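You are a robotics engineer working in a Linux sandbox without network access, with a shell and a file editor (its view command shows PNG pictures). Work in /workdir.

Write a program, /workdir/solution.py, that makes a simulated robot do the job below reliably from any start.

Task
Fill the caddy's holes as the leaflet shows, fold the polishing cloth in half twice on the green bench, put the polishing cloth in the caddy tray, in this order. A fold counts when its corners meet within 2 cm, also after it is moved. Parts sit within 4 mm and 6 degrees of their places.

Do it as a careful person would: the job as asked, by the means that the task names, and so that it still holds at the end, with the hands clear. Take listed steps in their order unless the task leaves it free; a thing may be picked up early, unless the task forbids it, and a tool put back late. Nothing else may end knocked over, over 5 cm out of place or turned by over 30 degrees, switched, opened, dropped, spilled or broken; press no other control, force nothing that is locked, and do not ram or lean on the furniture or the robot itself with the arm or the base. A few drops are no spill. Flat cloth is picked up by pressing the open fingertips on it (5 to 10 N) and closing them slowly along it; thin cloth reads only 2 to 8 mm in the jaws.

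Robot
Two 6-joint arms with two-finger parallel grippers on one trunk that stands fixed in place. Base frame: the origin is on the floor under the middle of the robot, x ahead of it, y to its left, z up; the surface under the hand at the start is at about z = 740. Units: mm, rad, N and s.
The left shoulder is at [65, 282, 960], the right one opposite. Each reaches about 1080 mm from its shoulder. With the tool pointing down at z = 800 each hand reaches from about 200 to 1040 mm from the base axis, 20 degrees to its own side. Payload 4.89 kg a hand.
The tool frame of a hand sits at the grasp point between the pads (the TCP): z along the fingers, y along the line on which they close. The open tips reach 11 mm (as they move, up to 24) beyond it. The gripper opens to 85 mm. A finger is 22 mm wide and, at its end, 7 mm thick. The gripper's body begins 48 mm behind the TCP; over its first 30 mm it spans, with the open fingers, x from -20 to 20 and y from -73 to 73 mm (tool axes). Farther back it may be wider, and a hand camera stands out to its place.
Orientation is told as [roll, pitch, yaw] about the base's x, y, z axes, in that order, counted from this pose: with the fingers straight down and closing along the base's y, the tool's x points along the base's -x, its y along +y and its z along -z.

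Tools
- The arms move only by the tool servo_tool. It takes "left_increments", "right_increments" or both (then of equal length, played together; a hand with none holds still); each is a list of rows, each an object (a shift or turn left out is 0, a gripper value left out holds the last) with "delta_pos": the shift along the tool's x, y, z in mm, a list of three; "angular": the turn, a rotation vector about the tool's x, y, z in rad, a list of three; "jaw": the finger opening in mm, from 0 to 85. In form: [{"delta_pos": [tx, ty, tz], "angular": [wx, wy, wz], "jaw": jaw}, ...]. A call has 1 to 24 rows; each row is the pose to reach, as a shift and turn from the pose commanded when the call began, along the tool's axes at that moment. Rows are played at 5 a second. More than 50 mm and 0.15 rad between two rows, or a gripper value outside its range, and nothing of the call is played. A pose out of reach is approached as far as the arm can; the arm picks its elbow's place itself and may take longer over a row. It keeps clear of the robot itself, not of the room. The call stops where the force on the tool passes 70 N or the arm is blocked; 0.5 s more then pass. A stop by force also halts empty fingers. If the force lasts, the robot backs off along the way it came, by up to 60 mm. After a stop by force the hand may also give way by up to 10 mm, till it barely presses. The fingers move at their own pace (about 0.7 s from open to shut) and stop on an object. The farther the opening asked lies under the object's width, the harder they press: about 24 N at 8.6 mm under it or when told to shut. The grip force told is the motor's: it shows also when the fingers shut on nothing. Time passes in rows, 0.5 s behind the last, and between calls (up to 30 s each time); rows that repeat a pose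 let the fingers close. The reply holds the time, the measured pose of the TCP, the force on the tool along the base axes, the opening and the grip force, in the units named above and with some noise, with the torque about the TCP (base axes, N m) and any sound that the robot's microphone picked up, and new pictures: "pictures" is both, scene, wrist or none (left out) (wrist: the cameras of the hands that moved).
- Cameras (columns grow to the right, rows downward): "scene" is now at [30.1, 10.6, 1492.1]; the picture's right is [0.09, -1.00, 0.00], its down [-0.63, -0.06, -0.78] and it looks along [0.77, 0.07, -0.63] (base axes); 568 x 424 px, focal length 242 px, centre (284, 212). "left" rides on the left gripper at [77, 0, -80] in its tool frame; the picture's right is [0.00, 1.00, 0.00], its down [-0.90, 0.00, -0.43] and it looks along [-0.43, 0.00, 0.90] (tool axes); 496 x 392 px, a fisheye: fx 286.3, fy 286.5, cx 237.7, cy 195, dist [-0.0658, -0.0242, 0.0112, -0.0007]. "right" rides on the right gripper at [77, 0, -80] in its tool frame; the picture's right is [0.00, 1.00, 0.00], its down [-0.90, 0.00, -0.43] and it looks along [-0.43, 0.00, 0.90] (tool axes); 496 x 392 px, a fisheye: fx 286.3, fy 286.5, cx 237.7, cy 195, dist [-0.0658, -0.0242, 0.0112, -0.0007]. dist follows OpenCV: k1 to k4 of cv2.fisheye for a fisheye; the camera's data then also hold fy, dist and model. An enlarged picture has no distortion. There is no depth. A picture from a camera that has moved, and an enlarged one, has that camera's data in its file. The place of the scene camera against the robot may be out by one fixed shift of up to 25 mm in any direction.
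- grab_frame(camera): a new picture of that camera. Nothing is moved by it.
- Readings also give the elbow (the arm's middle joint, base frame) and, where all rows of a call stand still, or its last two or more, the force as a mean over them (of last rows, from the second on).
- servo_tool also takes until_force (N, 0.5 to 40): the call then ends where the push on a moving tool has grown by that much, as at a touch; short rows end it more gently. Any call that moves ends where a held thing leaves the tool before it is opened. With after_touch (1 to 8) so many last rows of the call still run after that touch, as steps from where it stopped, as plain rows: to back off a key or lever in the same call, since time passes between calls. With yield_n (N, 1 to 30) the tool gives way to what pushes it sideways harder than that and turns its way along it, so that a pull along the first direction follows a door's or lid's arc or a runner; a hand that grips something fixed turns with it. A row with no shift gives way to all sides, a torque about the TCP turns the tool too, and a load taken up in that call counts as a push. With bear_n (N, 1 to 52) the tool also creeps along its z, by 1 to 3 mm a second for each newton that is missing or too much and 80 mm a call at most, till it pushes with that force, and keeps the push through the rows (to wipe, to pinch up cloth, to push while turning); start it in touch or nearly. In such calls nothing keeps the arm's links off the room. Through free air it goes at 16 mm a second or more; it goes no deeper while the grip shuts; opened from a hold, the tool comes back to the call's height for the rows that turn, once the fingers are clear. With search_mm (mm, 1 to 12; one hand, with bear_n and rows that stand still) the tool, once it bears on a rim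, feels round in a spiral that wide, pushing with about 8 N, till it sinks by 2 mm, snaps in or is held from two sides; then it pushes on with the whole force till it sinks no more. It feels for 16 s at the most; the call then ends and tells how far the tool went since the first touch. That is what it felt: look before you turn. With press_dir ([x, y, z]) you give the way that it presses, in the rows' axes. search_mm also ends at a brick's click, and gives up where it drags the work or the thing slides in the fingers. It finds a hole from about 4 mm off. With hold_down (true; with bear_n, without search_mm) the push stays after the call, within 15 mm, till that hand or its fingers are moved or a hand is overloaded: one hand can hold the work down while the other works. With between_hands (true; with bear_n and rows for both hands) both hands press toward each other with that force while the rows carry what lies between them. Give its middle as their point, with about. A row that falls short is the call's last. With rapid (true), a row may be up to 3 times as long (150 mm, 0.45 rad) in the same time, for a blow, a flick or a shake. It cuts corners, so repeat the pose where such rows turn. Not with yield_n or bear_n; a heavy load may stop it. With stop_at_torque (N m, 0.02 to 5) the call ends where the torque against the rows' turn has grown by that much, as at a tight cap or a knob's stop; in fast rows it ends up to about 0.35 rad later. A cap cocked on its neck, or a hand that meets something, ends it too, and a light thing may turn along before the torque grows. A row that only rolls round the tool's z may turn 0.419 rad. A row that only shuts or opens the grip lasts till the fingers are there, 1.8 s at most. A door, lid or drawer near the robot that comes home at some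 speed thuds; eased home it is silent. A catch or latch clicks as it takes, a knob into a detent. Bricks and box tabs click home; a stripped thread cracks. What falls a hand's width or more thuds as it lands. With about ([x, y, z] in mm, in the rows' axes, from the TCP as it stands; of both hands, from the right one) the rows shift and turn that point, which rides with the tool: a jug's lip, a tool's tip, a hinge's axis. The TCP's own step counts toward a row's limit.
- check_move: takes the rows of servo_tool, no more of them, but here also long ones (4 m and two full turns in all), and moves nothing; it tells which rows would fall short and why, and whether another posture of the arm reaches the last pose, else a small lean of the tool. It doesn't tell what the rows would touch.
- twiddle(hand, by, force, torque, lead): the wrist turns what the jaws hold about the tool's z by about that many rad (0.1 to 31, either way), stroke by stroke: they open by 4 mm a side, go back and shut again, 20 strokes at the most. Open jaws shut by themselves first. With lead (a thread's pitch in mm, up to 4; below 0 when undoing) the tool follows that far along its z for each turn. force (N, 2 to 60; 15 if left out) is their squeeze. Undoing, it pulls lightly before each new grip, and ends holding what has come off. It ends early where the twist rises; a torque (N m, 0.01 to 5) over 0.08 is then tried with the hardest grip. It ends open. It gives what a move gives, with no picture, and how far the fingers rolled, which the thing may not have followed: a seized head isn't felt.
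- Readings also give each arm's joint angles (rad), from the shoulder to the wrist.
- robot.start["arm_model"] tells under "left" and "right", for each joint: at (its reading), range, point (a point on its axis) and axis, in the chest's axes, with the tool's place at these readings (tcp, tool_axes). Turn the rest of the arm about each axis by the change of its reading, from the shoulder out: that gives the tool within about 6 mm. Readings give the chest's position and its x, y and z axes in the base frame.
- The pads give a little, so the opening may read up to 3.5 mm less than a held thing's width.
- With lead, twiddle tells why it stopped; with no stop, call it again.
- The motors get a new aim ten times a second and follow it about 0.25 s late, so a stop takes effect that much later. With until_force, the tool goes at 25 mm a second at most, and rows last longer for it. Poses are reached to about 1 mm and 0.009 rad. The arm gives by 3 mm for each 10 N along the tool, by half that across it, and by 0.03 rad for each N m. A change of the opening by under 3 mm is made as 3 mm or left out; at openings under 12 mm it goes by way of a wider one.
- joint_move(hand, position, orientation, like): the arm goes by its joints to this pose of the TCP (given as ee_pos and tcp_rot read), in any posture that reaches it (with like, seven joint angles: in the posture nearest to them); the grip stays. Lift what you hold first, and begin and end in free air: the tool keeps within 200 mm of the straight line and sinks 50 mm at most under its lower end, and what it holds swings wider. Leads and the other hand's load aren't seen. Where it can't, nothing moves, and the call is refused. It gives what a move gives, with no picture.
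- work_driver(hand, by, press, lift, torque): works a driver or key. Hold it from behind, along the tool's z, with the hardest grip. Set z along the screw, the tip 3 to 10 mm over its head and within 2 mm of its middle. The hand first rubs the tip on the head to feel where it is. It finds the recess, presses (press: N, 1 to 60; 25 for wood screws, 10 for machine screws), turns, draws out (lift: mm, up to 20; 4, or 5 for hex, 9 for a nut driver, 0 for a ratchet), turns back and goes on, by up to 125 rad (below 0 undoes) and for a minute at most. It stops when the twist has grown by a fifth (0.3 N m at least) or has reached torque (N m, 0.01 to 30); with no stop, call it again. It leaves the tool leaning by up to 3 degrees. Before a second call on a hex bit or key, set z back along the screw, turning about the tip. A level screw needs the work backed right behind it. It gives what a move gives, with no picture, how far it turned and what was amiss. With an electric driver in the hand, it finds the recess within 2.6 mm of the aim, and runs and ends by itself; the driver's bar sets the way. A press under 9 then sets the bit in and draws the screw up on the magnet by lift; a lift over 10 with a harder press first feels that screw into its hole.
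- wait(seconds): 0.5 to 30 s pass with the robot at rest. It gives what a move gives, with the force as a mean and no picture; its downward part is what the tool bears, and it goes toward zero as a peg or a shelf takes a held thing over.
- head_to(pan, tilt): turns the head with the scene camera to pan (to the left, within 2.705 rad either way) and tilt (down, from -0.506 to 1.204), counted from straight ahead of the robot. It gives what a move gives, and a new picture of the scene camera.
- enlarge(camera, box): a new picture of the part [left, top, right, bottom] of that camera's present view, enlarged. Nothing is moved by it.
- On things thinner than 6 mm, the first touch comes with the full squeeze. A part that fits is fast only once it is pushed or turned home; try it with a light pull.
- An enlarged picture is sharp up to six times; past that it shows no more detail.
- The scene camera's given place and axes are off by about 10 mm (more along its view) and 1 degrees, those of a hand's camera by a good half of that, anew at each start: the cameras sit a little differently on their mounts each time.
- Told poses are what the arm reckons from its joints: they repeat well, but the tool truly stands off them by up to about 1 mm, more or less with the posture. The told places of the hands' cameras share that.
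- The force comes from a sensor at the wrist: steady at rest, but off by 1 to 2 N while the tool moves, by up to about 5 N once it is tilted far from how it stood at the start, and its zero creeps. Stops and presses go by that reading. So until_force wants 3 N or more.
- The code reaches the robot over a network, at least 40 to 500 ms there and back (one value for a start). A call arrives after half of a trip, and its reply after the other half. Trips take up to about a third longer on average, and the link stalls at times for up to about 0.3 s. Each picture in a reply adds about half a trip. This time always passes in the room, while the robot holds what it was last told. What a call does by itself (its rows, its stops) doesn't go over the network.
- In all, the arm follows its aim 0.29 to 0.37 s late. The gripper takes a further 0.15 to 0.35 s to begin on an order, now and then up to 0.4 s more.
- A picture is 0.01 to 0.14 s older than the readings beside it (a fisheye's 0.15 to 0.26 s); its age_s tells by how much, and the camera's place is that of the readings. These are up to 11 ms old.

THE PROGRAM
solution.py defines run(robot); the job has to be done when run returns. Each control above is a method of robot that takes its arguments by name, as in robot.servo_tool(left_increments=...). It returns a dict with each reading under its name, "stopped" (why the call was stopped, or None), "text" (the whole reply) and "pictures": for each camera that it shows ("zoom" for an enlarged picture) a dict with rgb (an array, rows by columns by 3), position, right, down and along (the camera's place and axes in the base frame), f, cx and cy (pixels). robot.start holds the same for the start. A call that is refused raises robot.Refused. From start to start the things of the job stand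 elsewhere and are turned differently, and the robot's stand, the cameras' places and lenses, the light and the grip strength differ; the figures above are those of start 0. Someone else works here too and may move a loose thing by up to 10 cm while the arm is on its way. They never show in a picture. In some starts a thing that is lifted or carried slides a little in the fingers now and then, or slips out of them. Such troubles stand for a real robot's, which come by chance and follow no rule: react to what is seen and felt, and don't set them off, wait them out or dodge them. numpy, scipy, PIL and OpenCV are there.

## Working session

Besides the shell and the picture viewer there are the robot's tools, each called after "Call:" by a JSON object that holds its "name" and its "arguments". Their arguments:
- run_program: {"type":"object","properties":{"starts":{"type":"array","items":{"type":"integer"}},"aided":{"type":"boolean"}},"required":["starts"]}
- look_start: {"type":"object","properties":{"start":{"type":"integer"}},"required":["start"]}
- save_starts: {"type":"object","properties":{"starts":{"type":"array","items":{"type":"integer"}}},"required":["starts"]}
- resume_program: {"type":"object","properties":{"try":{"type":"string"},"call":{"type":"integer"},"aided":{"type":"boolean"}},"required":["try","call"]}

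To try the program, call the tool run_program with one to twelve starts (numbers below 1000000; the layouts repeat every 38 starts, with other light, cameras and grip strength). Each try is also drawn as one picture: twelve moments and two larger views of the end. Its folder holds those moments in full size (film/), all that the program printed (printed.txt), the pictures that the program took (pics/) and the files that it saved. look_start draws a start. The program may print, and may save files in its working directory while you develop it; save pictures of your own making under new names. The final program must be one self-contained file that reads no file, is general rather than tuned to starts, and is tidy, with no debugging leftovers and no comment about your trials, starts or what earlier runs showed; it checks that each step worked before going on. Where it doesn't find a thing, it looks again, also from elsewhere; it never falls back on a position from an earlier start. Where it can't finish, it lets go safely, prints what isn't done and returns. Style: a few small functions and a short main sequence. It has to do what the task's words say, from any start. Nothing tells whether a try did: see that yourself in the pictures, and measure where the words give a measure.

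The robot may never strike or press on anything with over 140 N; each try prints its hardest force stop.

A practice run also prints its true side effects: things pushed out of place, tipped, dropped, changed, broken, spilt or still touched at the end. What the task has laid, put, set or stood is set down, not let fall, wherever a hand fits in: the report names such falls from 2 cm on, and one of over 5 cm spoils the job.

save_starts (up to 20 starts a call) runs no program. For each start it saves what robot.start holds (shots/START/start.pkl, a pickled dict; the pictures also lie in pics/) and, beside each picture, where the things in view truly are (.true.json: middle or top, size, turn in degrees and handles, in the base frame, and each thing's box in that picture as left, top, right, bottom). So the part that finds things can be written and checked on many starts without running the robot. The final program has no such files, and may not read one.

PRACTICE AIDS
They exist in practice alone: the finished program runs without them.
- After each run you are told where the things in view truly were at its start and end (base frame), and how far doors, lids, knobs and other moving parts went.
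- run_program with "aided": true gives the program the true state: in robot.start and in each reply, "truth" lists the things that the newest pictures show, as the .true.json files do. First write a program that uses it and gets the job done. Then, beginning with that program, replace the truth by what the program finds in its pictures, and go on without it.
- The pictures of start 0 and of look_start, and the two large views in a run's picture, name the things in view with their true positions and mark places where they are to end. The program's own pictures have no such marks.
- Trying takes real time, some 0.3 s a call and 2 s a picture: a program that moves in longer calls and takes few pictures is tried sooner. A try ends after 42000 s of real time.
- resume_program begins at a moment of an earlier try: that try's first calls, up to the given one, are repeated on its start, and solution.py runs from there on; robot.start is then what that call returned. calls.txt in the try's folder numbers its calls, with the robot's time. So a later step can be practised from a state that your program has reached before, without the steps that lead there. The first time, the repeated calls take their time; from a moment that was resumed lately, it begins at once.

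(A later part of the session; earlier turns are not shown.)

```bash
cd /workdir && ls && wc -l src/*.py && cat src/g_cloth.py
```

```text
__pycache__
build.sh
dev
last.sh
old
pics
runs
shots
solution.py
src
start0
view
zl.sh
   62 src/a_head.py
   55 src/b_models.py
  128 src/c_view.py
   66 src/d_calib.py
   20 src/e1.py
   22 src/e2.py
  153 src/e_rig.py
   70 src/exp_base.py
  305 src/f_parts.py
  475 src/g_cloth.py
    7 src/x1.py
   22 src/x2.py
   21 src/x_base.py
    9 src/y_main.py
   72 src/z_dev.py
 1487 total
# ---------------------------------------------------------------- seeing the cloth

CLOTH, SPAN = 297.0, 261.0  # its side, and how far apart two of its corners are held
OPENING, INSET = 44.0, 4.0  # of the jaws before a pinch, and its distance from the corner
OVERHANG = 24.0  # of a stack of corners that is to be taken by its faces
YAWS = np.radians([-45, 45])  # of two hands that hold the ends of an edge

Corner = namedtuple("Corner", "p inward doubt")
Sheet = namedtuple("Sheet", "outline corners cover")  # cover: the share of the whole cloth's area
Site = namedtuple("Site", "front right points")  # the free part of the bench, and the caddy


def largest(mask):
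    """The largest connected part of a mask."""
    count, labels, stats, _ = cv2.connectedComponentsWithStats(mask)
    if count < 2:
        raise Trouble("there is nothing to be seen")
    return labels == 1 + stats[1:, cv2.CC_STAT_AREA].argmax()


def find_site(scene):
    """The bench's front edge, and how near to the caddy a hand may work."""
    top = largest(tidy(scene.bare | scene.cloth, 7))
    front = np.median([MAP_POINTS[column.argmax(), 0, 0] for column in top.T if column.sum() > 60])
    points = obstacles(scene._replace(cloth=0 * scene.cloth))
    right = (points[:, 1] + np.where(points[:, 2] > BENCH + 70, 110, 50)).max()
    return Site(front - 4, max(right, -90), points)


def corners_of(outline):
    """The pointed places of an outline. The less one is like a flat corner of the cloth, the more doubt."""
    def angle(span):
        a, b = (np.roll(outline, k, 0) - outline for k in (span, -span))
        return np.degrees(np.arctan2(np.cross(b, a)[:, 2], (a * b).sum(1))) % 360

    near, middle, far = angle(10), angle(25), angle(45)
    corners = []
    for i in np.argsort(near + middle):
        if middle[i] < 145 and all(norm(outline[i] - other.p) > 30 for other in corners):
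            doubt = (max(near[i] - 104, 0) + max(middle[i] - 98, 0) + 0.5 * max(far[i] - 96, 0)
                     + 0.3 * max(85 - middle[i], 0))
            inward = unit(outline.take([i - 35, i - 20, i + 20, i + 35], 0, mode="wrap").mean(0) - outline[i])
            corners.append(Corner(outline[i], inward, doubt))
    return corners


def sheet_in(view, centre, site):
    """The cloth as this picture shows it over the bench around centre."""
    cells = 330
    over_bench = centre[0] + np.arange(-cells, cells + 1)[:, None] > site.front + 5
    yellow = colours(view.plan(centre, cells, 1.0), np.where(over_bench, 0.2, 0.4))[1]
    contours = cv2.findContours(tidy(yellow, 3), cv2.RETR_EXTERNAL, cv2.CHAIN_APPROX_NONE)[0]
    contour = max(contours, key=cv2.contourArea, default=None)
    if contour is None or cv2.contourArea(contour) < 2000:
        raise Trouble("the cloth is not to be seen")
    points = gaussian_filter1d(contour[:, 0, ::-1] - float(cells), 1.5, axis=0, mode="wrap")
    arc = np.r_[0, np.cumsum(norm(np.diff(points, axis=0), axis=1))]
    outline = centre + np.stack([np.interp(np.arange(arc[-1]), arc, c) for c in (*points.T, 0 * arc)], 1)
    return Sheet(outline, corners_of(outline), cv2.contourArea(contour) / CLOTH ** 2)


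def lookout(hand, target):
    """A pose from which the hand's camera sees all round the target, as squarely as the arm allows."""
    yaw = arm_plane(hand, tool(target))[0]
    for tilt in np.arange(0, 0.9, 0.05):
        pose = tool(target, yaw, 0.2 - tilt)
        pose = Pose(pose.at((26, 0, -430)), pose.R)
        if reaches(hand, pose):
            break
    return pose


def see_cloth(rig, site, hand, centre):
    """Looks down on the cloth, and again from elsewhere unless it lies around centre."""
    for _ in range(3):
        centre = xyz(centre, BENCH + 2)
        rig.move({**aside(rig), hand: [lookout(hand, centre)]})
        sheet = sheet_in(rig.view(hand), centre, site)
        SHEET(rig, sheet)
        before, centre = centre, (sheet.outline.min(0) + sheet.outline.max(0)) / 2
        if norm(centre - before) < 100:
            break
    return sheet


def corner_near(view, site, point, within):
    """The corner that the picture shows at the point."""
    sheet = sheet_in(view, xyz(point, BENCH + 2), site)
    near = [corner for corner in sheet.corners if norm((corner.p - point)[:2]) < within]
    CLOSE(view, point, near)
    if not near:
        raise Trouble("a corner of the cloth is not where it should be")
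    return min(near, key=lambda corner: corner.doubt + norm(corner.p - point))


# ---------------------------------------------------------------- handling the cloth
# A held corner has a frame at its tip, with x along its bisector; rig.grips has it in the hand's frame.

def holders(rig):
    return [hand for hand in HANDS if 0.7 < rig.width(hand) < 14]


def aside(rig):
    """Routes that take the empty hands out of the way."""
    return {hand: [parked(hand)] for hand in HANDS if hand not in holders(rig)}


def frame_of(corner):
    return Pose(corner.p, turn(heading(corner.inward)))


def pinch_pose(corner, inset=INSET):
    """The hand's pose for pinching up a corner, closing across it."""
    return tool(xyz(corner.p + inset * corner.inward, BENCH + 3 + tips(OPENING)), heading(corner.inward))


def can_pinch(site, hand, corner):
    pose = pinch_pose(corner)
    return (reaches(hand, pose.shifted(20 * UP)) and pose.p[0] > site.front + 22
            and clearance(hand, pose, OPENING, site.points) > 4)


def close_look(rig, site, hand, corner):
    """Brings the hand's camera right over a corner, and gives the corner as it shows from there."""
    pose = pinch_pose(corner, 45)
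    rig.move({**{other: route * 2 for other, route in aside(rig).items()},
              hand: [leaned(hand, pose.shifted(z * UP)) for z in (170, 85)]})
    return corner_near(rig.view(hand), site, corner.p, 25)


def pinch(rig, hand, corner, inset=INSET):
    """Presses the open fingertips on a corner and closes them slowly; deeper, if that misses."""
    for more in (0, 7, 14):
        pose = pinch_pose(corner, inset + more)
        rig.move({hand: [leaned(hand, pose.shifted(30 * UP))]}, 20, jaw=OPENING)
        rig.move({hand: [pose]}, 5, until_force=6)
        for _ in range(5):
            closing = [{"jaw": float(w)} for w in np.arange(rig.width(hand) - 4, 3, -4)] + [{"jaw": 0}] * 4
            if not rig.rows({hand: [{}] * 4 + closing}, bear_n=7)["stopped"]:
                break
        if hand in holders(rig):  # the closing fingers have pushed the tip a little ahead
            rig.grips[hand] = relative(rig.pose(hand), frame_of(corner).shifted(8 * corner.inward))
            return
    raise Trouble("the fingers have missed the cloth")


def slide_out(rig, site, corners):
    """Presses the fingertips on the cloth behind these corners and slides it till the nearest one
    juts out over the bench's edge. Gives that one."""
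    nearest = min(corners.values(), key=lambda corner: corner.p[0])
    shift = (site.front - OVERHANG - nearest.p[0], 0, 0)
    poses = {hand: pinch_pose(corner, 56) for hand, corner in corners.items()}
    rig.move({hand: [leaned(hand, pose.shifted(z * UP)) for z in (60, 8)] for hand, pose in poses.items()}, 20, jaw=18)
    rig.rows({hand: [{}] * 6 for hand in corners}, bear_n=5)
    rig.move({hand: [rig.pose(hand).shifted(shift)] for hand in corners}, 6, bear_n=5)
    rig.move({hand: [leaned(hand, rig.pose(hand).shifted(100 * UP))] for hand in corners}, 25)
    return nearest._replace(p=nearest.p + shift)


def front_in(view, site, y):
    """The bench's front edge as a picture from close by shows it."""
    bare = tidy(colours(view.plan(np.array([site.front, y, BENCH]), 120, 1.0))[0], 5)[108:132]
    return site.front - 12 + np.median([column.argmax() for column in bare.T if column[-1]] or [12])


def scoop(hand, corner, front):
    """The openings and poses in which the lower finger runs along the bench's face, in under a corner."""
    brink = xyz(corner.p + (front - 2.5 - corner.p[0]) / corner.inward[0] * corner.inward, BENCH)
    beside = 65 * SIDE[hand]
    for tilt in np.arange(0.9, 0.55, -0.05):
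        R = turn(-tilt, (0, 1, 0)) @ tool(UP, -SIDE[hand] * np.pi / 2).R
        way = [(jaw, Pose(brink + shift + R @ (0, SIDE[hand] * jaw / 2, -tips(jaw)), R))
               for jaw, *shift in ((40, -10, beside, 70), (40, -10, beside, -7), (40, 0, beside, -7),
                                   (40, 0, 0, -7), (15, 0, 0, -3), (0, 0, 0, 3))]
        if not cramped(hand, way[0][1]):
            break
    return way


def clamp(rig, site, hand, corner):
    """Takes a stack of corners that juts out over the bench's edge by its faces."""
    for _ in range(3):
        corner = close_look(rig, site, hand, corner)
        front = front_in(rig.view(hand), site, corner.p[1])
        LOG('FRONT',front,site.front)
        if abs(front - OVERHANG - corner.p[0]) > 9:
            corner = slide_out(rig, site._replace(front=front), {hand: corner})
            continue
        for k, (jaw, pose) in enumerate(scoop(hand, corner, front)):
            rig.move({hand: [pose]}, 8 if k > 1 else 25, jaw=jaw)
        rig.jaws([hand], [0, 0])
        if hand in holders(rig):
            rig.grips[hand] = relative(rig.pose(hand), frame_of(corner))
            return
        release(rig, [hand])
    raise Trouble("the fingers have missed the folded cloth")


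def release(rig, hands):
    if hands:
        rig.jaws(hands, [18, 18])
        rig.move({hand: [leaned(hand, Pose(rig.pose(hand).at((0, 0, -35)) + z * UP, rig.pose(hand).R))
                         for z in (0, 100)] for hand in hands}, 20)


def held_frames(rig):
    return {hand: joined(rig.pose(hand), rig.grips[hand]) for hand in holders(rig)}


def span_of(frames):
    return norm(frames["left"].p - frames["right"].p)


def abreast(grips, centre, angle, span, yaws=YAWS):
    """Both hands' poses, with the held corners span apart on a line square to the heading angle."""
    across = turn(angle)[:, 1] * span / 2
    return {hand: leaned(hand, holding(Pose(centre + side * across, turn(angle + yaw)), grips[hand]))
            for (hand, side), yaw in zip(SIDE.items(), yaws)}


def together(stops):
    return {hand: [stop[hand] for stop in stops] for hand in stops[0]}


def hoist_route(site, grips, frames, span, angle=0.0):
    """The way up from two corners to where the cloth hangs free, on which the hands keep their distance."""
    left, right = frames["left"], frames["right"]
    line = wrap(heading(left.p - right.p) - np.pi / 2)
    yaws = YAWS + wrap(np.array([heading(frame.R[:, 0]) for frame in (left, right)]) - YAWS) - line
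    start = np.r_[(left.p + right.p) / 2 + 110 * UP, line, yaws]
    end = np.r_[site.front + 25, site.right + 30 + span / 2, BENCH + CLOTH + 30, angle, YAWS]
    return [abreast(grips, q[:3], q[3], span, q[4:]) for q in np.linspace(start, end, 5)]


def hang(rig, site, span, angle=0.0):
    rig.move(together(hoist_route(site, rig.grips, held_frames(rig), span, angle)), 35)
    ZOOM(rig, (site.front + 20, site.right + 165, BENCH + 170), 190)


def walk(rig, frame, span, way, step=30, **options):
    """Takes the held corners abreast through the (x, z) of a frame."""
    stops = [abreast(rig.grips, frame.at((x, 0, z)), heading(frame.R[:, 0]), span) for x, z in way]
    return rig.move(together(stops), step, **options)


# ---------------------------------------------------------------- spreading the cloth

def stretch(rig, site):
    """Hangs the cloth from both hands, nearly a side's length apart if it allows. Gives the span."""
    span = span_of(held_frames(rig))
    span = min(span - 10, 335 if span > CLOTH else SPAN)
    hang(rig, site, span)
    if span > SPAN - 5:
        return span
    middle = Pose(np.mean([frame.p for frame in held_frames(rig).values()], 0), np.eye(3))
    taut = walk(rig, middle, SPAN, [(0, 0)], 2, until_force=3)
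    LOG('SPAN',span_of(held_frames(rig)),taut)
    return span_of(held_frames(rig)) - 12 * taut


def lay_by_two(rig, site, span):
    """Lowers the cloth before the bench and draws it up over the edge, so that its lowest corners trail."""
    frame = Pose(np.array([site.front, site.right + max(span / 2, 140), BENCH]), np.eye(3))
    end = 58 + (CLOTH if span < 320 else 205)
    walk(rig, frame, span, ((-80, CLOTH + 20), (-80, 150), (end - 145, 150), (end - 5, 10)))


def lay_by_one(rig, site, hand):
    """Hangs the cloth from one hand, so that it falls open, and trails it across the bench."""
    middle = np.array([site.front + 160, site.right + 220, BENCH + tips(0)])
    way = [rig.pose(hand).shifted(150 * UP)]
    way += [tool(middle + (k * 110, k * 180 * SIDE[hand], z), -SIDE[hand] * np.pi / 2)
            for k, z in ((-1, 430), (-0.6, 350), (0.8, 50), (1, 10))]
    rig.move(aside(rig))
    rig.move({hand: [leaned(hand, stop) for stop in way]}, 35)


def set_down(rig, site):
    """Lays the cloth on the bench if it is held, and lifts the hands clear."""
    release(rig, [hand for hand in HANDS if hand not in holders(rig)])
    if len(holders(rig)) == 2:
        span = span_of(held_frames(rig))
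        hang(rig, site, span)
        lay_by_two(rig, site, span)
    elif holders(rig):
        lay_by_one(rig, site, *holders(rig))
    release(rig, holders(rig))


def open_edge(sheet, site):
    """The two near corners, by hand, if the cloth lies open."""
    edges = [(np.inf, None)]
    for a, b in itertools.permutations(sheet.corners, 2):
        ahead = unit(np.cross(a.p - b.p, UP))
        if (abs(norm(a.p - b.p) - CLOTH + 12) < 25 and ahead[0] > 0.6 and ((sheet.outline - a.p) @ ahead).min() > -25
                and can_pinch(site, "left", a) and can_pinch(site, "right", b)):
            edges.append((a.doubt + b.doubt, {"left": a, "right": b}))
    doubt, edge = min(edges, key=lambda edge: edge[0])
    return edge if doubt < 90 and sheet.cover > 0.62 else {}


def next_corner(rig, site, sheet, hand):
    """The corner for the free hand that is likeliest to be a true one: a sharp one that has trailed."""
    for corner in sorted(sheet.corners, key=lambda corner: corner.doubt + 0.5 * corner.p[0]):
        if can_pinch(site, hand, corner):
            if not holders(rig):
                return {hand: corner}
            frames = {**held_frames(rig), hand: frame_of(corner)}
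            grips = {**rig.grips, hand: relative(pinch_pose(corner), frames[hand])}
            stops = [{**{other: rig.pose(other) for other in HANDS}, hand: pose}
                     for pose in (pinch_pose(corner), pinch_pose(corner, 45).shifted(85 * UP))]
            stops += hoist_route(site, grips, frames, span_of(frames) - 10)
            if min(apart(stop, OPENING) for stop in stops) > 12:
                return {hand: corner}
    return {}


def any_edge(sheet, site, hand):
    """Some place of the outline that the hand can pinch, for want of a corner."""
    middle = sheet.outline.mean(0)
    for point in sheet.outline[::20]:
        if can_pinch(site, hand, place := Corner(point, unit(middle - point), 200)):
            return place
    raise Trouble("the cloth is out of reach")


def spread(rig, site, centre):
    """Works hand over hand, each time keeping the surer corner and taking the one that trails,
    till the cloth lies open. Ends holding it up by one edge, and gives the span."""
    hand, doubts = "left" if centre[1] > -60 else "right", {}
    for _ in range(10):
        sheet = see_cloth(rig, site, hand, centre)
        wanted = edge = open_edge(sheet, site)
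        if edge:
            release(rig, holders(rig))
        else:
            wanted = next_corner(rig, site, sheet, hand)
        for hand, corner in wanted.items():
            corner = close_look(rig, site, hand, corner)
            pinch(rig, hand, corner)
            doubts[hand] = corner.doubt
        if not holders(rig):
            pinch(rig, hand, any_edge(sheet, site, hand), 15)
            doubts[hand] = np.inf
        LOG('DOUBTS',doubts,holders(rig))
        if len(holders(rig)) == 2:
            span = stretch(rig, site)
            if edge and span > SPAN - 8:
                return span
            lay_by_two(rig, site, span)
            keeper, loser = sorted(HANDS, key=doubts.get)
            doubts[keeper] += 20
            release(rig, [loser])
        else:
            lay_by_one(rig, site, *holders(rig))
        hand, centre = "right" if "left" in holders(rig) else "left", (site.front + 180, site.right + 190)
    raise Trouble("the cloth does not come to lie open")


# ---------------------------------------------------------------- folding the cloth

def free_end(rig, site, frame, span, within):
    """The two corners of the laid end, by hand, and the frame that lies between them."""
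    free = {hand: corner_near(view, site, frame.at((0, SIDE[hand] * (span / 2 + 10), 0)), within)
            for hand, view in zip(HANDS, rig.views(HANDS))}
    LOG('FREE',*[frame.local(c.p) for c in free.values()],span)
    edge = free["left"].p - free["right"].p
    if not 0 < norm(edge) - span < 45 or max(corner.doubt for corner in free.values()) > 45:
        raise Trouble("the cloth's free end does not lie flat")
    return free, Pose(xyz(free["right"].p + edge / 2, BENCH), turn(heading(edge) - np.pi / 2))


def lay_half(rig, site, span, angle, y):
    """Draws the hanging cloth onto the bench along the heading angle till half of it lies there.
    Gives the frame of its free end."""
    slant = abs(np.sin(angle)) * span / 2
    for margin in (20, 60):
        aim = Pose(np.array([site.front + margin + slant, y, BENCH]), turn(angle))
        back = -(50 + margin + 2 * slant) / np.cos(angle)
        walk(rig, aim, span, ((back, CLOTH + 25), (back, CLOTH - 60), (53, CLOTH - 60),
                              (143, 143), (111, 141), (63, 95)), 25)
        ZOOM(rig, aim.at((60, 0, 20)), 150)
        free, frame = free_end(rig, site, aim, span, 60)
        if min(corner.p[0] for corner in free.values()) > site.front - 5:
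            return frame
    raise Trouble("the cloth's free end hangs off the bench")


def fold(rig, site, span, angle, y):
    """Lays the hanging cloth half down and brings the held corners back onto the free ones. Gives these."""
    frame = lay_half(rig, site, span, angle, y)
    walk(rig, frame, span + 5, [(32, 40)], 15)
    free, frame = free_end(rig, site, frame, span, 25)
    walk(rig, frame, span + 14, [(2, 30), (-4, 9)], 12)
    release(rig, HANDS)
    ZOOM(rig, frame.at((60, 0, 0)), 130)
    return free


def check_folded(sheet, share):
    """Makes sure that the cloth lies as an oblong of this share of its area."""
    width, length = sorted(np.divide(cv2.minAreaRect(sheet.outline[:, :2].astype(np.float32))[1], CLOTH))
    LOG('OBLONG',width,length,sheet.cover,sheet.cover/(width*length))
    if abs(width - 0.49) > 0.08 or abs(length - 2 * share) > 0.09 or sheet.cover < 0.82 * width * length:
        raise Trouble("the cloth does not lie neatly folded")


def fold_twice(rig, site, centre):
    """Gives the stack of all four corners, which is left jutting out over the bench's edge."""
    ends = fold(rig, site, spread(rig, site, centre), -np.pi / 6, site.right + 205)
    stack, edge = slide_out(rig, site, ends), ends["left"].p - ends["right"].p
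    crease = stack.p + np.cross(edge, UP) / 2
    check_folded(see_cloth(rig, site, "left", (stack.p + crease + edge) / 2), 1 / 2)
    clamp(rig, site, "left", stack)
    pinch(rig, "right", close_look(rig, site, "right", Corner(crease, np.cross(UP, stack.inward), 0)), 10)
    span = span_of(held_frames(rig)) - 8
    hang(rig, site, span, np.pi / 6)
    ends = fold(rig, site, span, np.pi / 6, site.right + 75)
    rig.move(aside(rig))
    stack = slide_out(rig, site, {"left": ends["left"]})
    check_folded(see_cloth(rig, site, "left", stack.p + 100 * stack.inward), 1 / 4)
    return stack


def tray_route(site, caddy, grip):
    """The right hand's way of trailing the folded cloth along that diagonal of the tray which suits best."""
    options = []
    for angle, skew, steeper in itertools.product((45, 135, 225, 315), (0, -12, 12), (0, 0.2, 0.4, 0.55)):
        frame = joined(caddy, Pose(np.array(TRAY), turn(np.radians(angle + skew))))
        way = [holding(Pose(frame.at((x, 0, z)), frame.R), grip) for x, z in ((75, 240), (85, 195), (0, 110), (-105, 12))]
        way = [spun(pose, steeper, frame.R[:, 1], (0, 0, tips(0))) for pose in way]
        route = [leaned("right", pose) for pose in way]
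        gap = min(clearance("right", pose, 18, site.points) for pose in route)
        options.append((max(12 - gap, 0) + 5 * steeper + abs(skew) / 8 + twist("right", route[-1])
                        + 20 * sum(not reaches("right", pose) for pose in route + way[-1:]), route, angle, skew, steeper, gap))
    LOG('TRAY',*[(round(o[0],1),*o[2:]) for o in sorted(options, key=lambda o: o[0])[:1]])
    return min(options, key=lambda option: option[0])[1]


def stow(rig, site, caddy, stack):
    """Takes the folded cloth by its four corners and lays it in the tray."""
    clamp(rig, site, "right", stack)
    route = tray_route(site, caddy, rig.grips["right"])
    here = rig.pose("right")
    lift = [here.shifted(x * stack.inward + z * UP) for x, z in ((0, 30), (100, 180), (100, 340))]
    rig.move({"right": [leaned("right", pose) for pose in lift + [route[0].shifted(100 * UP)]]}, 35)
    ZOOM(rig, route[0].p, 160)
    rig.move({"right": route}, 20)
    release(rig, ["right"])
    ZOOM(rig, caddy.at(TRAY), 110)


def check_stowed(rig, site, caddy):
    sheet = see_cloth(rig, site, "right", caddy.at(TRAY))
    LOG('STOWED',np.abs(caddy.local(sheet.outline) - TRAY)[:, :2].max())
    if np.abs(caddy.local(sheet.outline) - TRAY)[:, :2].max() > 108:
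        raise Trouble("the cloth does not lie within the tray")
    check_folded(sheet, 1 / 4)


def pack_cloth(rig, known):
    for _ in range(2):
        scene = survey(rig, known, ())
        site = find_site(scene)
        LOG('SITE',*site[:2]);_pickle.dump((tuple(site),tuple(scene.places[CADDY.name])),open('site.pkl','wb'))
        try:
            stack = fold_twice(rig, site, MAP_POINTS[largest(scene.cloth)].mean(0))
            stow(rig, site, survey(rig, known, ()).places[CADDY.name], stack)
            return check_stowed(rig, site, survey(rig, known, ()).places[CADDY.name])
        except Trouble as trouble:
            print(f"Trying again: {trouble}")
            set_down(rig, site)
    raise Trouble("the cloth does not lie folded in the tray")
```

```bash
cd /workdir && cat src/a_head.py src/b_models.py src/c_view.py src/e_rig.py src/d_calib.py
```

```text
"""Packs the polishing kit: four parts go into the caddy's holes, then the cloth is spread,
folded twice and laid in the tray. Lengths are in mm, angles in rad, in the base frame."""
import itertools
from collections import namedtuple

import cv2
import numpy as np
from scipy.ndimage import gaussian_filter1d
from scipy.optimize import least_squares
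from scipy.spatial.transform import Rotation

BENCH = 740.0
HANDS = ("left", "right")
SIDE = {"left": 1, "right": -1}
UP = np.array([0.0, 0.0, 1.0])
norm = np.linalg.norm


class Trouble(Exception):
    """A step did not work."""


# ---------------------------------------------------------------- geometry

class Pose(namedtuple("Pose", "p R")):
    """A position and a rotation matrix."""

    def at(self, points):
        return np.asarray(points, float) @ self.R.T + self.p

    def local(self, points):
        return (points - self.p) @ self.R

    def shifted(self, by):
        return Pose(self.p + by, self.R)


def turn(angle, axis=UP):
    return Rotation.from_rotvec(angle * np.asarray(axis, float)).as_matrix()


def xyz(point, z=0.0):
    return np.array([point[0], point[1], z], float)


def unit(v):
    return v / (norm(v, axis=-1, keepdims=True) + 1e-9)


def heading(v):
    return np.arctan2(v[1], v[0])


def wrap(angle):
    return (angle + np.pi) % (2 * np.pi) - np.pi


def tool(point, yaw=0.0, pitch=0.0):
    """A hand's pose. With no yaw and pitch the fingers point down and close along y."""
    return Pose(np.array(point, float), turn(yaw) @ turn(np.pi + pitch, (0, 1, 0)))


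# ---------------------------------------------------------------- what the things look like
# A shape is a list of convex pieces, each with its colour; its origin is the middle of its foot.

GREEN, WOOD = (70, 110, 85), (205, 175, 140)


def ring(radius, z, x=0.0, y=0.0):
    a = np.linspace(0, 2 * np.pi, 48, endpoint=False)
    return np.c_[x + radius * np.cos(a), y + radius * np.sin(a), np.full(len(a), z)]


def oblong(length, width, z, x=0.0, y=0.0):
    return np.array([[x + i * length / 2, y + j * width / 2, z]
                     for i, j in ((-1, -1), (1, -1), (1, 1), (-1, 1))])


def lathe(*bands):
    """A round shape from bands (lower z, its radius, upper z, its radius, colour)."""
    return [(np.r_[ring(r0, z0), ring(r1, z1)], colour) for z0, r0, z1, r1, colour in bands]


def caddy_shape():
    """The outer box, the tray's floor, the rims, the rack and the rack's four holes."""
    shade = (120, 95, 68)
    pieces = [(np.r_[oblong(220, 303, 0), oblong(220, 303, RIM)], shade),
              (oblong(204, 209, FLOOR, y=TRAY[1]), (175, 155, 115)),
              (oblong(220, 8, RIM, y=-147.5), WOOD), (oblong(220, 86, RIM, y=RACK), WOOD)]
    pieces += [(oblong(8, 303, RIM, x), WOOD) for x in (-106, 106)]
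    pieces += [(ring(radius, RIM, x, RACK), shade) for radius, x in ((23, -79), (15, -31), (28, 24))]
    return pieces + [(oblong(38, 72, RIM, 83, RACK), shade)]


RIM, FLOOR, RACK, TRAY = 28.0, 6.0, 108.5, (0.0, -39.0, 6.0)

# period: the turn after which a thing looks the same again (0 if it is round); width: between
# the jaws; grip: the height at which it is held; hole: its place along the caddy's rack.
Thing = namedtuple("Thing", "name period width grip hole shape")
CADDY = Thing("caddy", 2 * np.pi, None, None, None, caddy_shape())
PARTS = (  # in the leaflet's order
    Thing("shellac bottle", 0, 44, 76, -79, lathe(
        (0, 22, 28, 22, (50, 75, 45)), (28, 22, 67.5, 22, (200, 195, 175)),
        (67.5, 22, 75, 22, (85, 50, 22)), (75, 22, 90, 10, (100, 55, 20)),
        (100.5, 12.5, 116, 12.5, (35, 35, 38)))),
    Thing("oil dropper", 0, 28, 62, -31, lathe(
        (0, 14, 61.5, 14, (180, 185, 185)), (61.5, 14, 72, 8, (190, 195, 195)),
        (71.5, 8.5, 83.5, 8.5, (150, 35, 35)), (83.5, 3.5, 102, 2, (140, 28, 28)))),
    Thing("beeswax jar", 0, 56, 50, 24, lathe(
        (0, 27, 11.5, 27, (140, 150, 140)), (11.5, 27, 41.5, 27, (28, 65, 45)),
        (41.5, 28, 52.5, 28, (100, 85, 25)), (52.5, 28, 54, 26.5, (165, 125, 35)))),
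    Thing("cork block", np.pi, 70, 43, 83, [
        (np.r_[oblong(36, 70, 0), oblong(36, 70, 45)], (135, 90, 52)),
        (oblong(36, 70, 45), (195, 140, 88))]),
)


# ---------------------------------------------------------------- pictures

class View:
    """A picture and its camera, whose pose is corrected by a shift and a turn of its mount."""

    def __init__(self, picture, mount=np.zeros(6)):
        self.picture, self.rgb = picture, picture["rgb"]
        told = np.array([picture["right"], picture["down"], picture["along"]])
        self.eye = picture["position"] + mount[:3] @ told
        self.axes = turn(1.0, mount[3:]) @ told

    def pixels(self, points):
        x, y, z = np.moveaxis((points - self.eye) @ self.axes.T, -1, 0)
        lens = self.picture
        if lens.get("model") == "fisheye":
            r = np.hypot(x, y) + 1e-9
            angle = np.arctan2(r, z)
            scale = angle * np.polyval([*lens["dist"][::-1], 1], angle ** 2) / r
        else:
            scale = 1 / np.maximum(z, 1.0)
        return np.stack([lens["cx"] + lens["f"] * x * scale,
                         lens["cy"] + lens.get("fy", lens["f"]) * y * scale], -1)

    def plan(self, centre, cells, cell, image=None):
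        """The picture cast onto the level plane around centre; rows run along x, columns along y."""
        image = self.rgb if image is None else image
        coarser = cell * self.picture["f"] / norm(centre - self.eye)
        if coarser > 1.3:
            image = cv2.GaussianBlur(image, None, 0.4 * coarser)
        x, y = np.mgrid[-cells:cells + 1, -cells:cells + 1] * cell
        where = self.pixels(centre + np.dstack([x, y, 0 * x])).astype(np.float32)
        return cv2.remap(image, where, None, cv2.INTER_LINEAR)

    def cast(self, points, z):
        """Where the lines of sight through the points meet the level z."""
        rays = points - self.eye
        return self.eye + rays * (z - self.eye[2]) / np.minimum(rays[..., 2:], -1.0)


def draw(view, shape, pose, centre, cell, ground):
    """What View.plan would show around centre if the shape stood at this pose."""
    pieces = [(view.cast(pose.at(points), centre[2]) - centre, colour) for points, colour in shape]
    if (view.eye - centre) @ pose.R[:, 2] < 0:
        pieces.reverse()
    cells = int(min(max(np.abs(points).max() for points, _ in pieces) / cell, 400)) + 6
    size = 2 * cells + 1
    image = np.full((3 * size, 3 * size, 3), ground, np.uint8)
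    for points, colour in pieces:
        corners = np.round(((points[:, 1::-1] / cell + cells) * 3 + 1) * 16).astype(np.int32)
        cv2.fillConvexPoly(image, cv2.convexHull(corners), colour, shift=4)
    return cv2.resize(image, (size, size), interpolation=cv2.INTER_AREA)


def edges(image):
    """Colour gradients, about 1 long at any clear edge whatever the light."""
    level = cv2.GaussianBlur(np.log(image.astype(np.float32) + 15), None, 1.0)
    level -= 0.6 * level.mean(2, keepdims=True)
    slopes = [cv2.Sobel(level, -1, i, 1 - i, scale=0.125) for i in (0, 1)]
    size = np.sqrt((slopes[0] ** 2 + slopes[1] ** 2).sum(2, keepdims=True) + 0.04 ** 2)
    return [slope / size for slope in slopes]


def summit(before, best, after):
    """The offset of a parabola's top from the middle one of three values."""
    return np.clip(0.5 * (after - before) / max(2 * best - before - after, 1e-6), -1, 1)


def match(view, shape, pose, reach, cell, ground=GREEN):
    """Slides the shape by up to reach to where its edges fit best: (fit from 0 to 1, pose)."""
    centre = pose.at(np.mean([points.mean(0) for points, _ in shape], 0) * UP)
    model = edges(draw(view, shape, pose, centre, cell, ground))
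    steps = int(reach / cell) + 1
    seen = edges(view.plan(centre, len(model[0]) // 2 + steps, cell))
    shown = view.plan(centre, len(model[0]) // 2, cell, np.ones(view.rgb.shape[:2], np.float32))
    weight = np.square(model).sum((0, 3))
    fit = sum(cv2.matchTemplate(a, b, cv2.TM_CCORR) for a, b in zip(seen, model))
    fit /= max((weight * shown).sum(), 0.6 * weight.sum())
    i, j = np.add(np.unravel_index(fit[1:-1, 1:-1].argmax(), (2 * steps - 1,) * 2), 1)
    best = np.array([i + summit(*fit[i - 1:i + 2, j]), j + summit(*fit[i, j - 1:j + 2])])
    return float(fit[i, j]), pose.shifted(xyz((best - steps) * cell))


def best_fit(fits):
    return max(fits, key=lambda fit: fit[0])


def spun(pose, angle, axis=UP, pivot=(0, 0, 0)):
    """The pose turned about one of its own points."""
    R = turn(angle, axis) @ pose.R
    return Pose(pose.at(pivot) - R @ pivot, R)


def upright(pose):
    return pose.R[2, 2] > 0.9


def refine(view, thing, pose, cells, ground=GREEN):
    """Fits place and turn on ever finer grids: (fit, pose)."""
    points = np.vstack([points for points, _ in thing.shape])
    middle = (0, 0, points[:, 2].max() / 2)
    for cell in cells:
        if thing.period or not upright(pose):
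            step = 1.5 * cell / norm(points - middle, axis=1).max()
            fits = [match(view, thing.shape, spun(pose, k * step, UP, middle), 4 * cell, cell, ground)
                    for k in range(-2, 3)]
            k = 1 + int(np.argmax([fit for fit, _ in fits[1:-1]]))
            rest = summit(*[fit for fit, _ in fits[k - 1:k + 2]])
            pose = spun(fits[k][1], rest * step, UP, middle)
        fit, pose = match(view, thing.shape, pose, 4 * cell, cell, ground)
    return fit, pose


def search(view, thing, centre, reach, stances=(Pose(np.zeros(3), np.eye(3)),)):
    """The best fit of a thing that rests on the bench within reach of centre: (fit, pose)."""
    cell, tile, step = (7, 300, 6) if thing is CADDY else (3, 130, 15)
    count = round(reach / tile)
    fits = []
    for i, j in itertools.product(range(-count, count + 1), repeat=2):
        spot = xyz(centre, BENCH) + (i * tile, j * tile, 0)
        for stance in stances:
            period = thing.period if upright(stance) else thing.period or 2 * np.pi
            for yaw in np.arange(0, period + 1e-6, np.radians(step)):
                pose = Pose(spot + turn(yaw) @ stance.p, turn(yaw) @ stance.R)
                fits.append(match(view, thing.shape, pose, tile / 2 + cell, cell))
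    fits.sort(key=lambda fit: -fit[0])
    return best_fit(refine(view, thing, pose, (cell, cell / 2)) for _, pose in fits[:6])


# ---------------------------------------------------------------- the arms

def arm_plane(hand, pose):
    """The heading of the plane in which the arm lies, how far the arm is stretched (at most 817)
    and the way from the wrist to the joint before it."""
    wrist = pose.at((0, 0, -242)) - (60, 420 * SIDE[hand], 960)
    azimuth = heading(wrist) + SIDE[hand] * np.arcsin(134 / max(norm(wrist[:2]), 134))
    lateral = turn(azimuth)[:, 1]
    link = -100 * unit(np.cross(pose.R[:, 2], lateral))
    return azimuth, norm(wrist + link + 134 * SIDE[hand] * lateral), link


def angles(hand, pose):
    """Roll, pitch and yaw of a hand; the yaw is the one that the wrist gets to without winding up."""
    roll, pitch, yaw = Rotation.from_matrix(pose.R @ tool(UP).R.T).as_euler("xyz")
    azimuth = arm_plane(hand, pose)[0]
    return np.array([roll, pitch, azimuth + wrap(yaw - azimuth)])


def twist(hand, pose):
    """How far the wrist is turned from its middle."""
    return abs(wrap(heading(-pose.R[:, 0]) - arm_plane(hand, pose)[0]))


def cramped(hand, pose):
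    """Whether the wrist is so near to its shoulder that the arm would meet the trunk."""
    return norm(pose.at((0, 0, -242))[:2] - (60, 420 * SIDE[hand])) < 295


def reaches(hand, pose):
    return arm_plane(hand, pose)[1] < 803 and twist(hand, pose) < 2.7 and not cramped(hand, pose)


def leaned(hand, pose):
    """The pose, leant about the fingertips as little as the arm's reach requires."""
    axis = turn(arm_plane(hand, pose)[0])[:, 1] * (1 if cramped(hand, pose) else -1)
    for lean in np.arange(0, 0.9, 0.03):
        leant = spun(pose, lean, axis, (0, 0, tips(0))).shifted(11 * np.sin(lean) * UP)
        if arm_plane(hand, leant)[1] < 803 and not cramped(hand, leant):
            break
    return leant


def tips(jaw):
    """How far the fingertips reach beyond the TCP."""
    return 24 - 13 * (jaw / 85) ** 3


def body(hand, pose, jaw):
    """A hand with its camera and wrist, taken as a few balls: (centres, radii)."""
    end = tips(jaw)
    balls = np.array([(0, 0, -242, 56), (0, 0, -242, 54), (0, 0, -170, 45), (0, 0, -115, 42), (0, 0, -72, 24),
                      (86, 0, -98, 34)]
                     + [(x, side * y, z, r) for side in (-1, 1) for x, y, z, r in (
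                         (-6, jaw / 2 + 4, end - 5, 5), (6, jaw / 2 + 4, end - 5, 5),
                         (0, jaw / 2 + 9, end - 25, 12), (0, jaw / 2 + 16, end - 50, 18), (0, 48, -66, 22))])
    centres = pose.at(balls[:, :3])
    centres[0] += arm_plane(hand, pose)[2]
    return centres, balls[:, 3]


def clearance(hand, pose, jaw, points):
    """The least gap between a hand and the points."""
    centres, radii = body(hand, pose, jaw)
    return (norm(centres[:, None] - points, axis=2).min(1) - radii).min()


def apart(poses, jaw):
    """The least gap between the two hands."""
    (a, radii), (b, _) = (body(hand, poses[hand], jaw) for hand in HANDS)
    return (norm(a[:, None] - b, axis=2) - radii - radii[:, None]).min()


class Rig:
    """The robot, with its latest readings."""

    def __init__(self, robot):
        self.robot, self.now = robot, dict(robot.start)
        self.mounts = {hand: np.zeros(6) for hand in HANDS}
        self.grips = {}

    def call(self, control, **arguments):
        try:
            reply = getattr(self.robot, control)(**arguments)
        except self.robot.Refused as refusal:
            raise Trouble(f"the robot refused: {refusal}") from refusal
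        self.now.update(reply)
        return reply

    def pose(self, hand):
        R = Rotation.from_euler("xyz", self.now[hand + "_tcp_rot"]).as_matrix()
        return Pose(np.array(self.now[hand + "_ee_pos"], float), R @ tool(UP).R)

    def width(self, hand):
        return self.now[hand + "_grip_width"]

    def rows(self, rows, **options):
        return self.call("servo_tool", **{hand + "_increments": rows[hand] for hand in rows}, **options)

    def jaws(self, hands, openings, **options):
        self.rows({hand: [{"jaw": float(w)} for w in openings] for hand in hands}, **options)

    def move(self, routes, step=45, jaw=None, **options):
        """Takes the hands in step through their lists of poses. Tells whether a touch ended the move."""
        bases = {hand: self.pose(hand) for hand in routes}
        stops = np.array([[np.r_[pose.p, angles(hand, pose)] for pose in [bases[hand], *route]]
                          for hand, route in routes.items()]).swapaxes(0, 1)
        path = []
        for a, b in zip(stops, stops[1:]):
            count = max(norm((b - a)[:, :3], axis=1).max() / step, np.abs(b - a)[:, 3:].sum(1).max() / 0.14)
            path += list(np.linspace(a, b, int(count) + 2)[1:])
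        for first in range(0, len(path), 24):
            rows = {}
            for k, (hand, base) in enumerate(bases.items()):
                poses = [Pose(q[k, :3], Rotation.from_euler("xyz", q[k, 3:]).as_matrix() @ tool(UP).R)
                         for q in path[first:first + 24]]
                rows[hand] = [{"delta_pos": base.local(pose.p).tolist(),
                               "angular": Rotation.from_matrix(base.R.T @ pose.R).as_rotvec().tolist(),
                               **({} if jaw is None else {"jaw": float(jaw)})} for pose in poses]
                bases[hand] = poses[-1]
            stopped = self.rows(rows, **options)["stopped"]
            if stopped and "until_force" in options:
                return True
            if stopped:
                raise Trouble(stopped)
        return False

    def rise(self, hands, by, step=30):
        self.move({hand: [self.pose(hand).shifted(by * UP)] for hand in hands}, step)

    def views(self, hands):
        """Pictures from these hands' cameras, taken once they are at rest."""
        pictures = self.rows({hand: [{}] for hand in hands}, pictures="wrist")["pictures"]
        return [View(pictures[hand], self.mounts[hand]) for hand in hands]

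    def view(self, hand):
        return self.views([hand])[0]


def parked(hand):
    return tool((540, 520 * SIDE[hand], 1120))


def approach(rig, poses, jaw=85):
    """Brings open hands down to these poses from above; a hand that has none gets out of the way."""
    routes = {hand: [parked(hand)] * 2 for hand in HANDS}
    for hand, pose in poses.items():
        here = rig.pose(hand).p
        above = pose.shifted(0.25 * (here - pose.p))
        routes[hand] = [Pose(xyz(above.p, max(above.p[2], BENCH + 190)), pose.R), pose]
    rig.move(routes, jaw=jaw)


# ---------------------------------------------------------------- the hand cameras' mounts

def landmarks(view):
    """Small marks on and near the bench: their places, lines of sight and descriptors."""
    centre, cells, cell = view.cast(view.eye + 600 * view.axes[2] - 350 * UP, BENCH), 410, 0.8
    clear = np.zeros(view.rgb.shape[:2], np.uint8)  # of the lens's rim and of the fingers
    clear[8:235, 40:-50] = clear[235:360, 175:325] = 1
    gray = cv2.cvtColor(view.plan(centre, cells, cell), cv2.COLOR_RGB2GRAY)
    sift = cv2.SIFT_create(nfeatures=1500, contrastThreshold=0.008, enable_precise_upscale=True)
    found = {k.pt: k.size for k in sift.detect(gray, view.plan(centre, cells, cell, clear))}
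    marks, looks = sift.compute(gray, [cv2.KeyPoint(*at, size, 0) for at, size in found.items() if size < 14])
    places = np.array([centre + xyz((np.array(k.pt[::-1]) - cells) * cell) for k in marks])
    return places, unit((places - view.eye) @ view.axes.T), looks


def same_marks(a, b):
    """The lines of sight of those landmarks that two pictures share."""
    unlike = (a[2] ** 2).sum(1)[:, None] + (b[2] ** 2).sum(1) - 2 * a[2] @ b[2].T
    unlike[norm(a[0][:, None] - b[0], axis=2) > 40] = 1e9
    partner = unlike.argmin(1)
    first, second = np.partition(unlike, 1, axis=1)[:, :2].T
    sure = (first < 0.55 * second) & (first < 250 ** 2)
    sure &= unlike.argmin(0)[partner] == np.arange(len(partner))
    return zip(a[1][sure], b[1][partner[sure]])


def fit_mounts(shots):
    """The mounts that make the shots (hand, picture) agree, and how many marks then do."""
    marks = [landmarks(View(picture)) for _, picture in shots]
    pairs = [(i, j, *rays) for i, j in itertools.combinations(range(len(shots)), 2)
             for rays in same_marks(marks[i], marks[j])]
    i, j, rays_i, rays_j = map(np.array, zip(*pairs))

    def gaps(mounts):
        """How far the two sights of each mark pass each other, and their parallax at the bench."""
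        views = [View(picture, mounts.reshape(2, 6)[HANDS.index(hand)]) for hand, picture in shots]
        eyes, axes = np.array([v.eye for v in views]), np.array([v.axes for v in views])
        a, b = np.einsum("ni,nij->nj", rays_i, axes[i]), np.einsum("ni,nij->nj", rays_j, axes[j])
        gap = (eyes[i] + a * (BENCH - eyes[i, 2:]) / a[:, 2:]
               - eyes[j] - b * (BENCH - eyes[j, 2:]) / b[:, 2:])
        across = unit(np.cross(a, eyes[j] - eyes[i]) * (1, 1, 0))
        return (gap * across).sum(1), np.cross(gap, across)[:, 2]

    usual, mounts = np.tile([5, 5, 5, 0.01, 0.01, 0.01], 2), np.zeros(12)
    for scale, flat in ((4, 0), (1.5, 0), (0.6, 1)):
        def misfit(m):
            return np.r_[(np.array(gaps(m)).T * (1, flat)).ravel(), 0.3 * m / usual]
        mounts = least_squares(misfit, mounts, loss="cauchy", f_scale=scale, x_scale=usual).x
    return dict(zip(HANDS, mounts.reshape(2, 6))), int((np.abs(gaps(mounts)[0]) < 1).sum())


def calibrate(rig):
    """Finds how the hand cameras really sit, from views of the bench out of several poses."""
    for aside in (0, 50):
        shots = []
        for x, y, z, yaw, pitch in ((720, 230, 1130, 0, 0), (740, 260, 960, 1.4, 0), (780, 230, 940, 0, 0.35),
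                                    (740, 200, 960, -1.4, 0), (640, 230, 930, 0, -0.35)):
            rig.move({hand: [tool((x - aside, side * (y + aside), z), side * yaw, pitch)]
                      for hand, side in SIDE.items()}, jaw=85)
            shots += [(hand, view.picture) for hand, view in zip(HANDS, rig.views(HANDS))]
        rig.mounts, agreeing = fit_mounts(shots)
        if agreeing > 300:
            return
    raise Trouble("the hand cameras' pictures do not agree")
```

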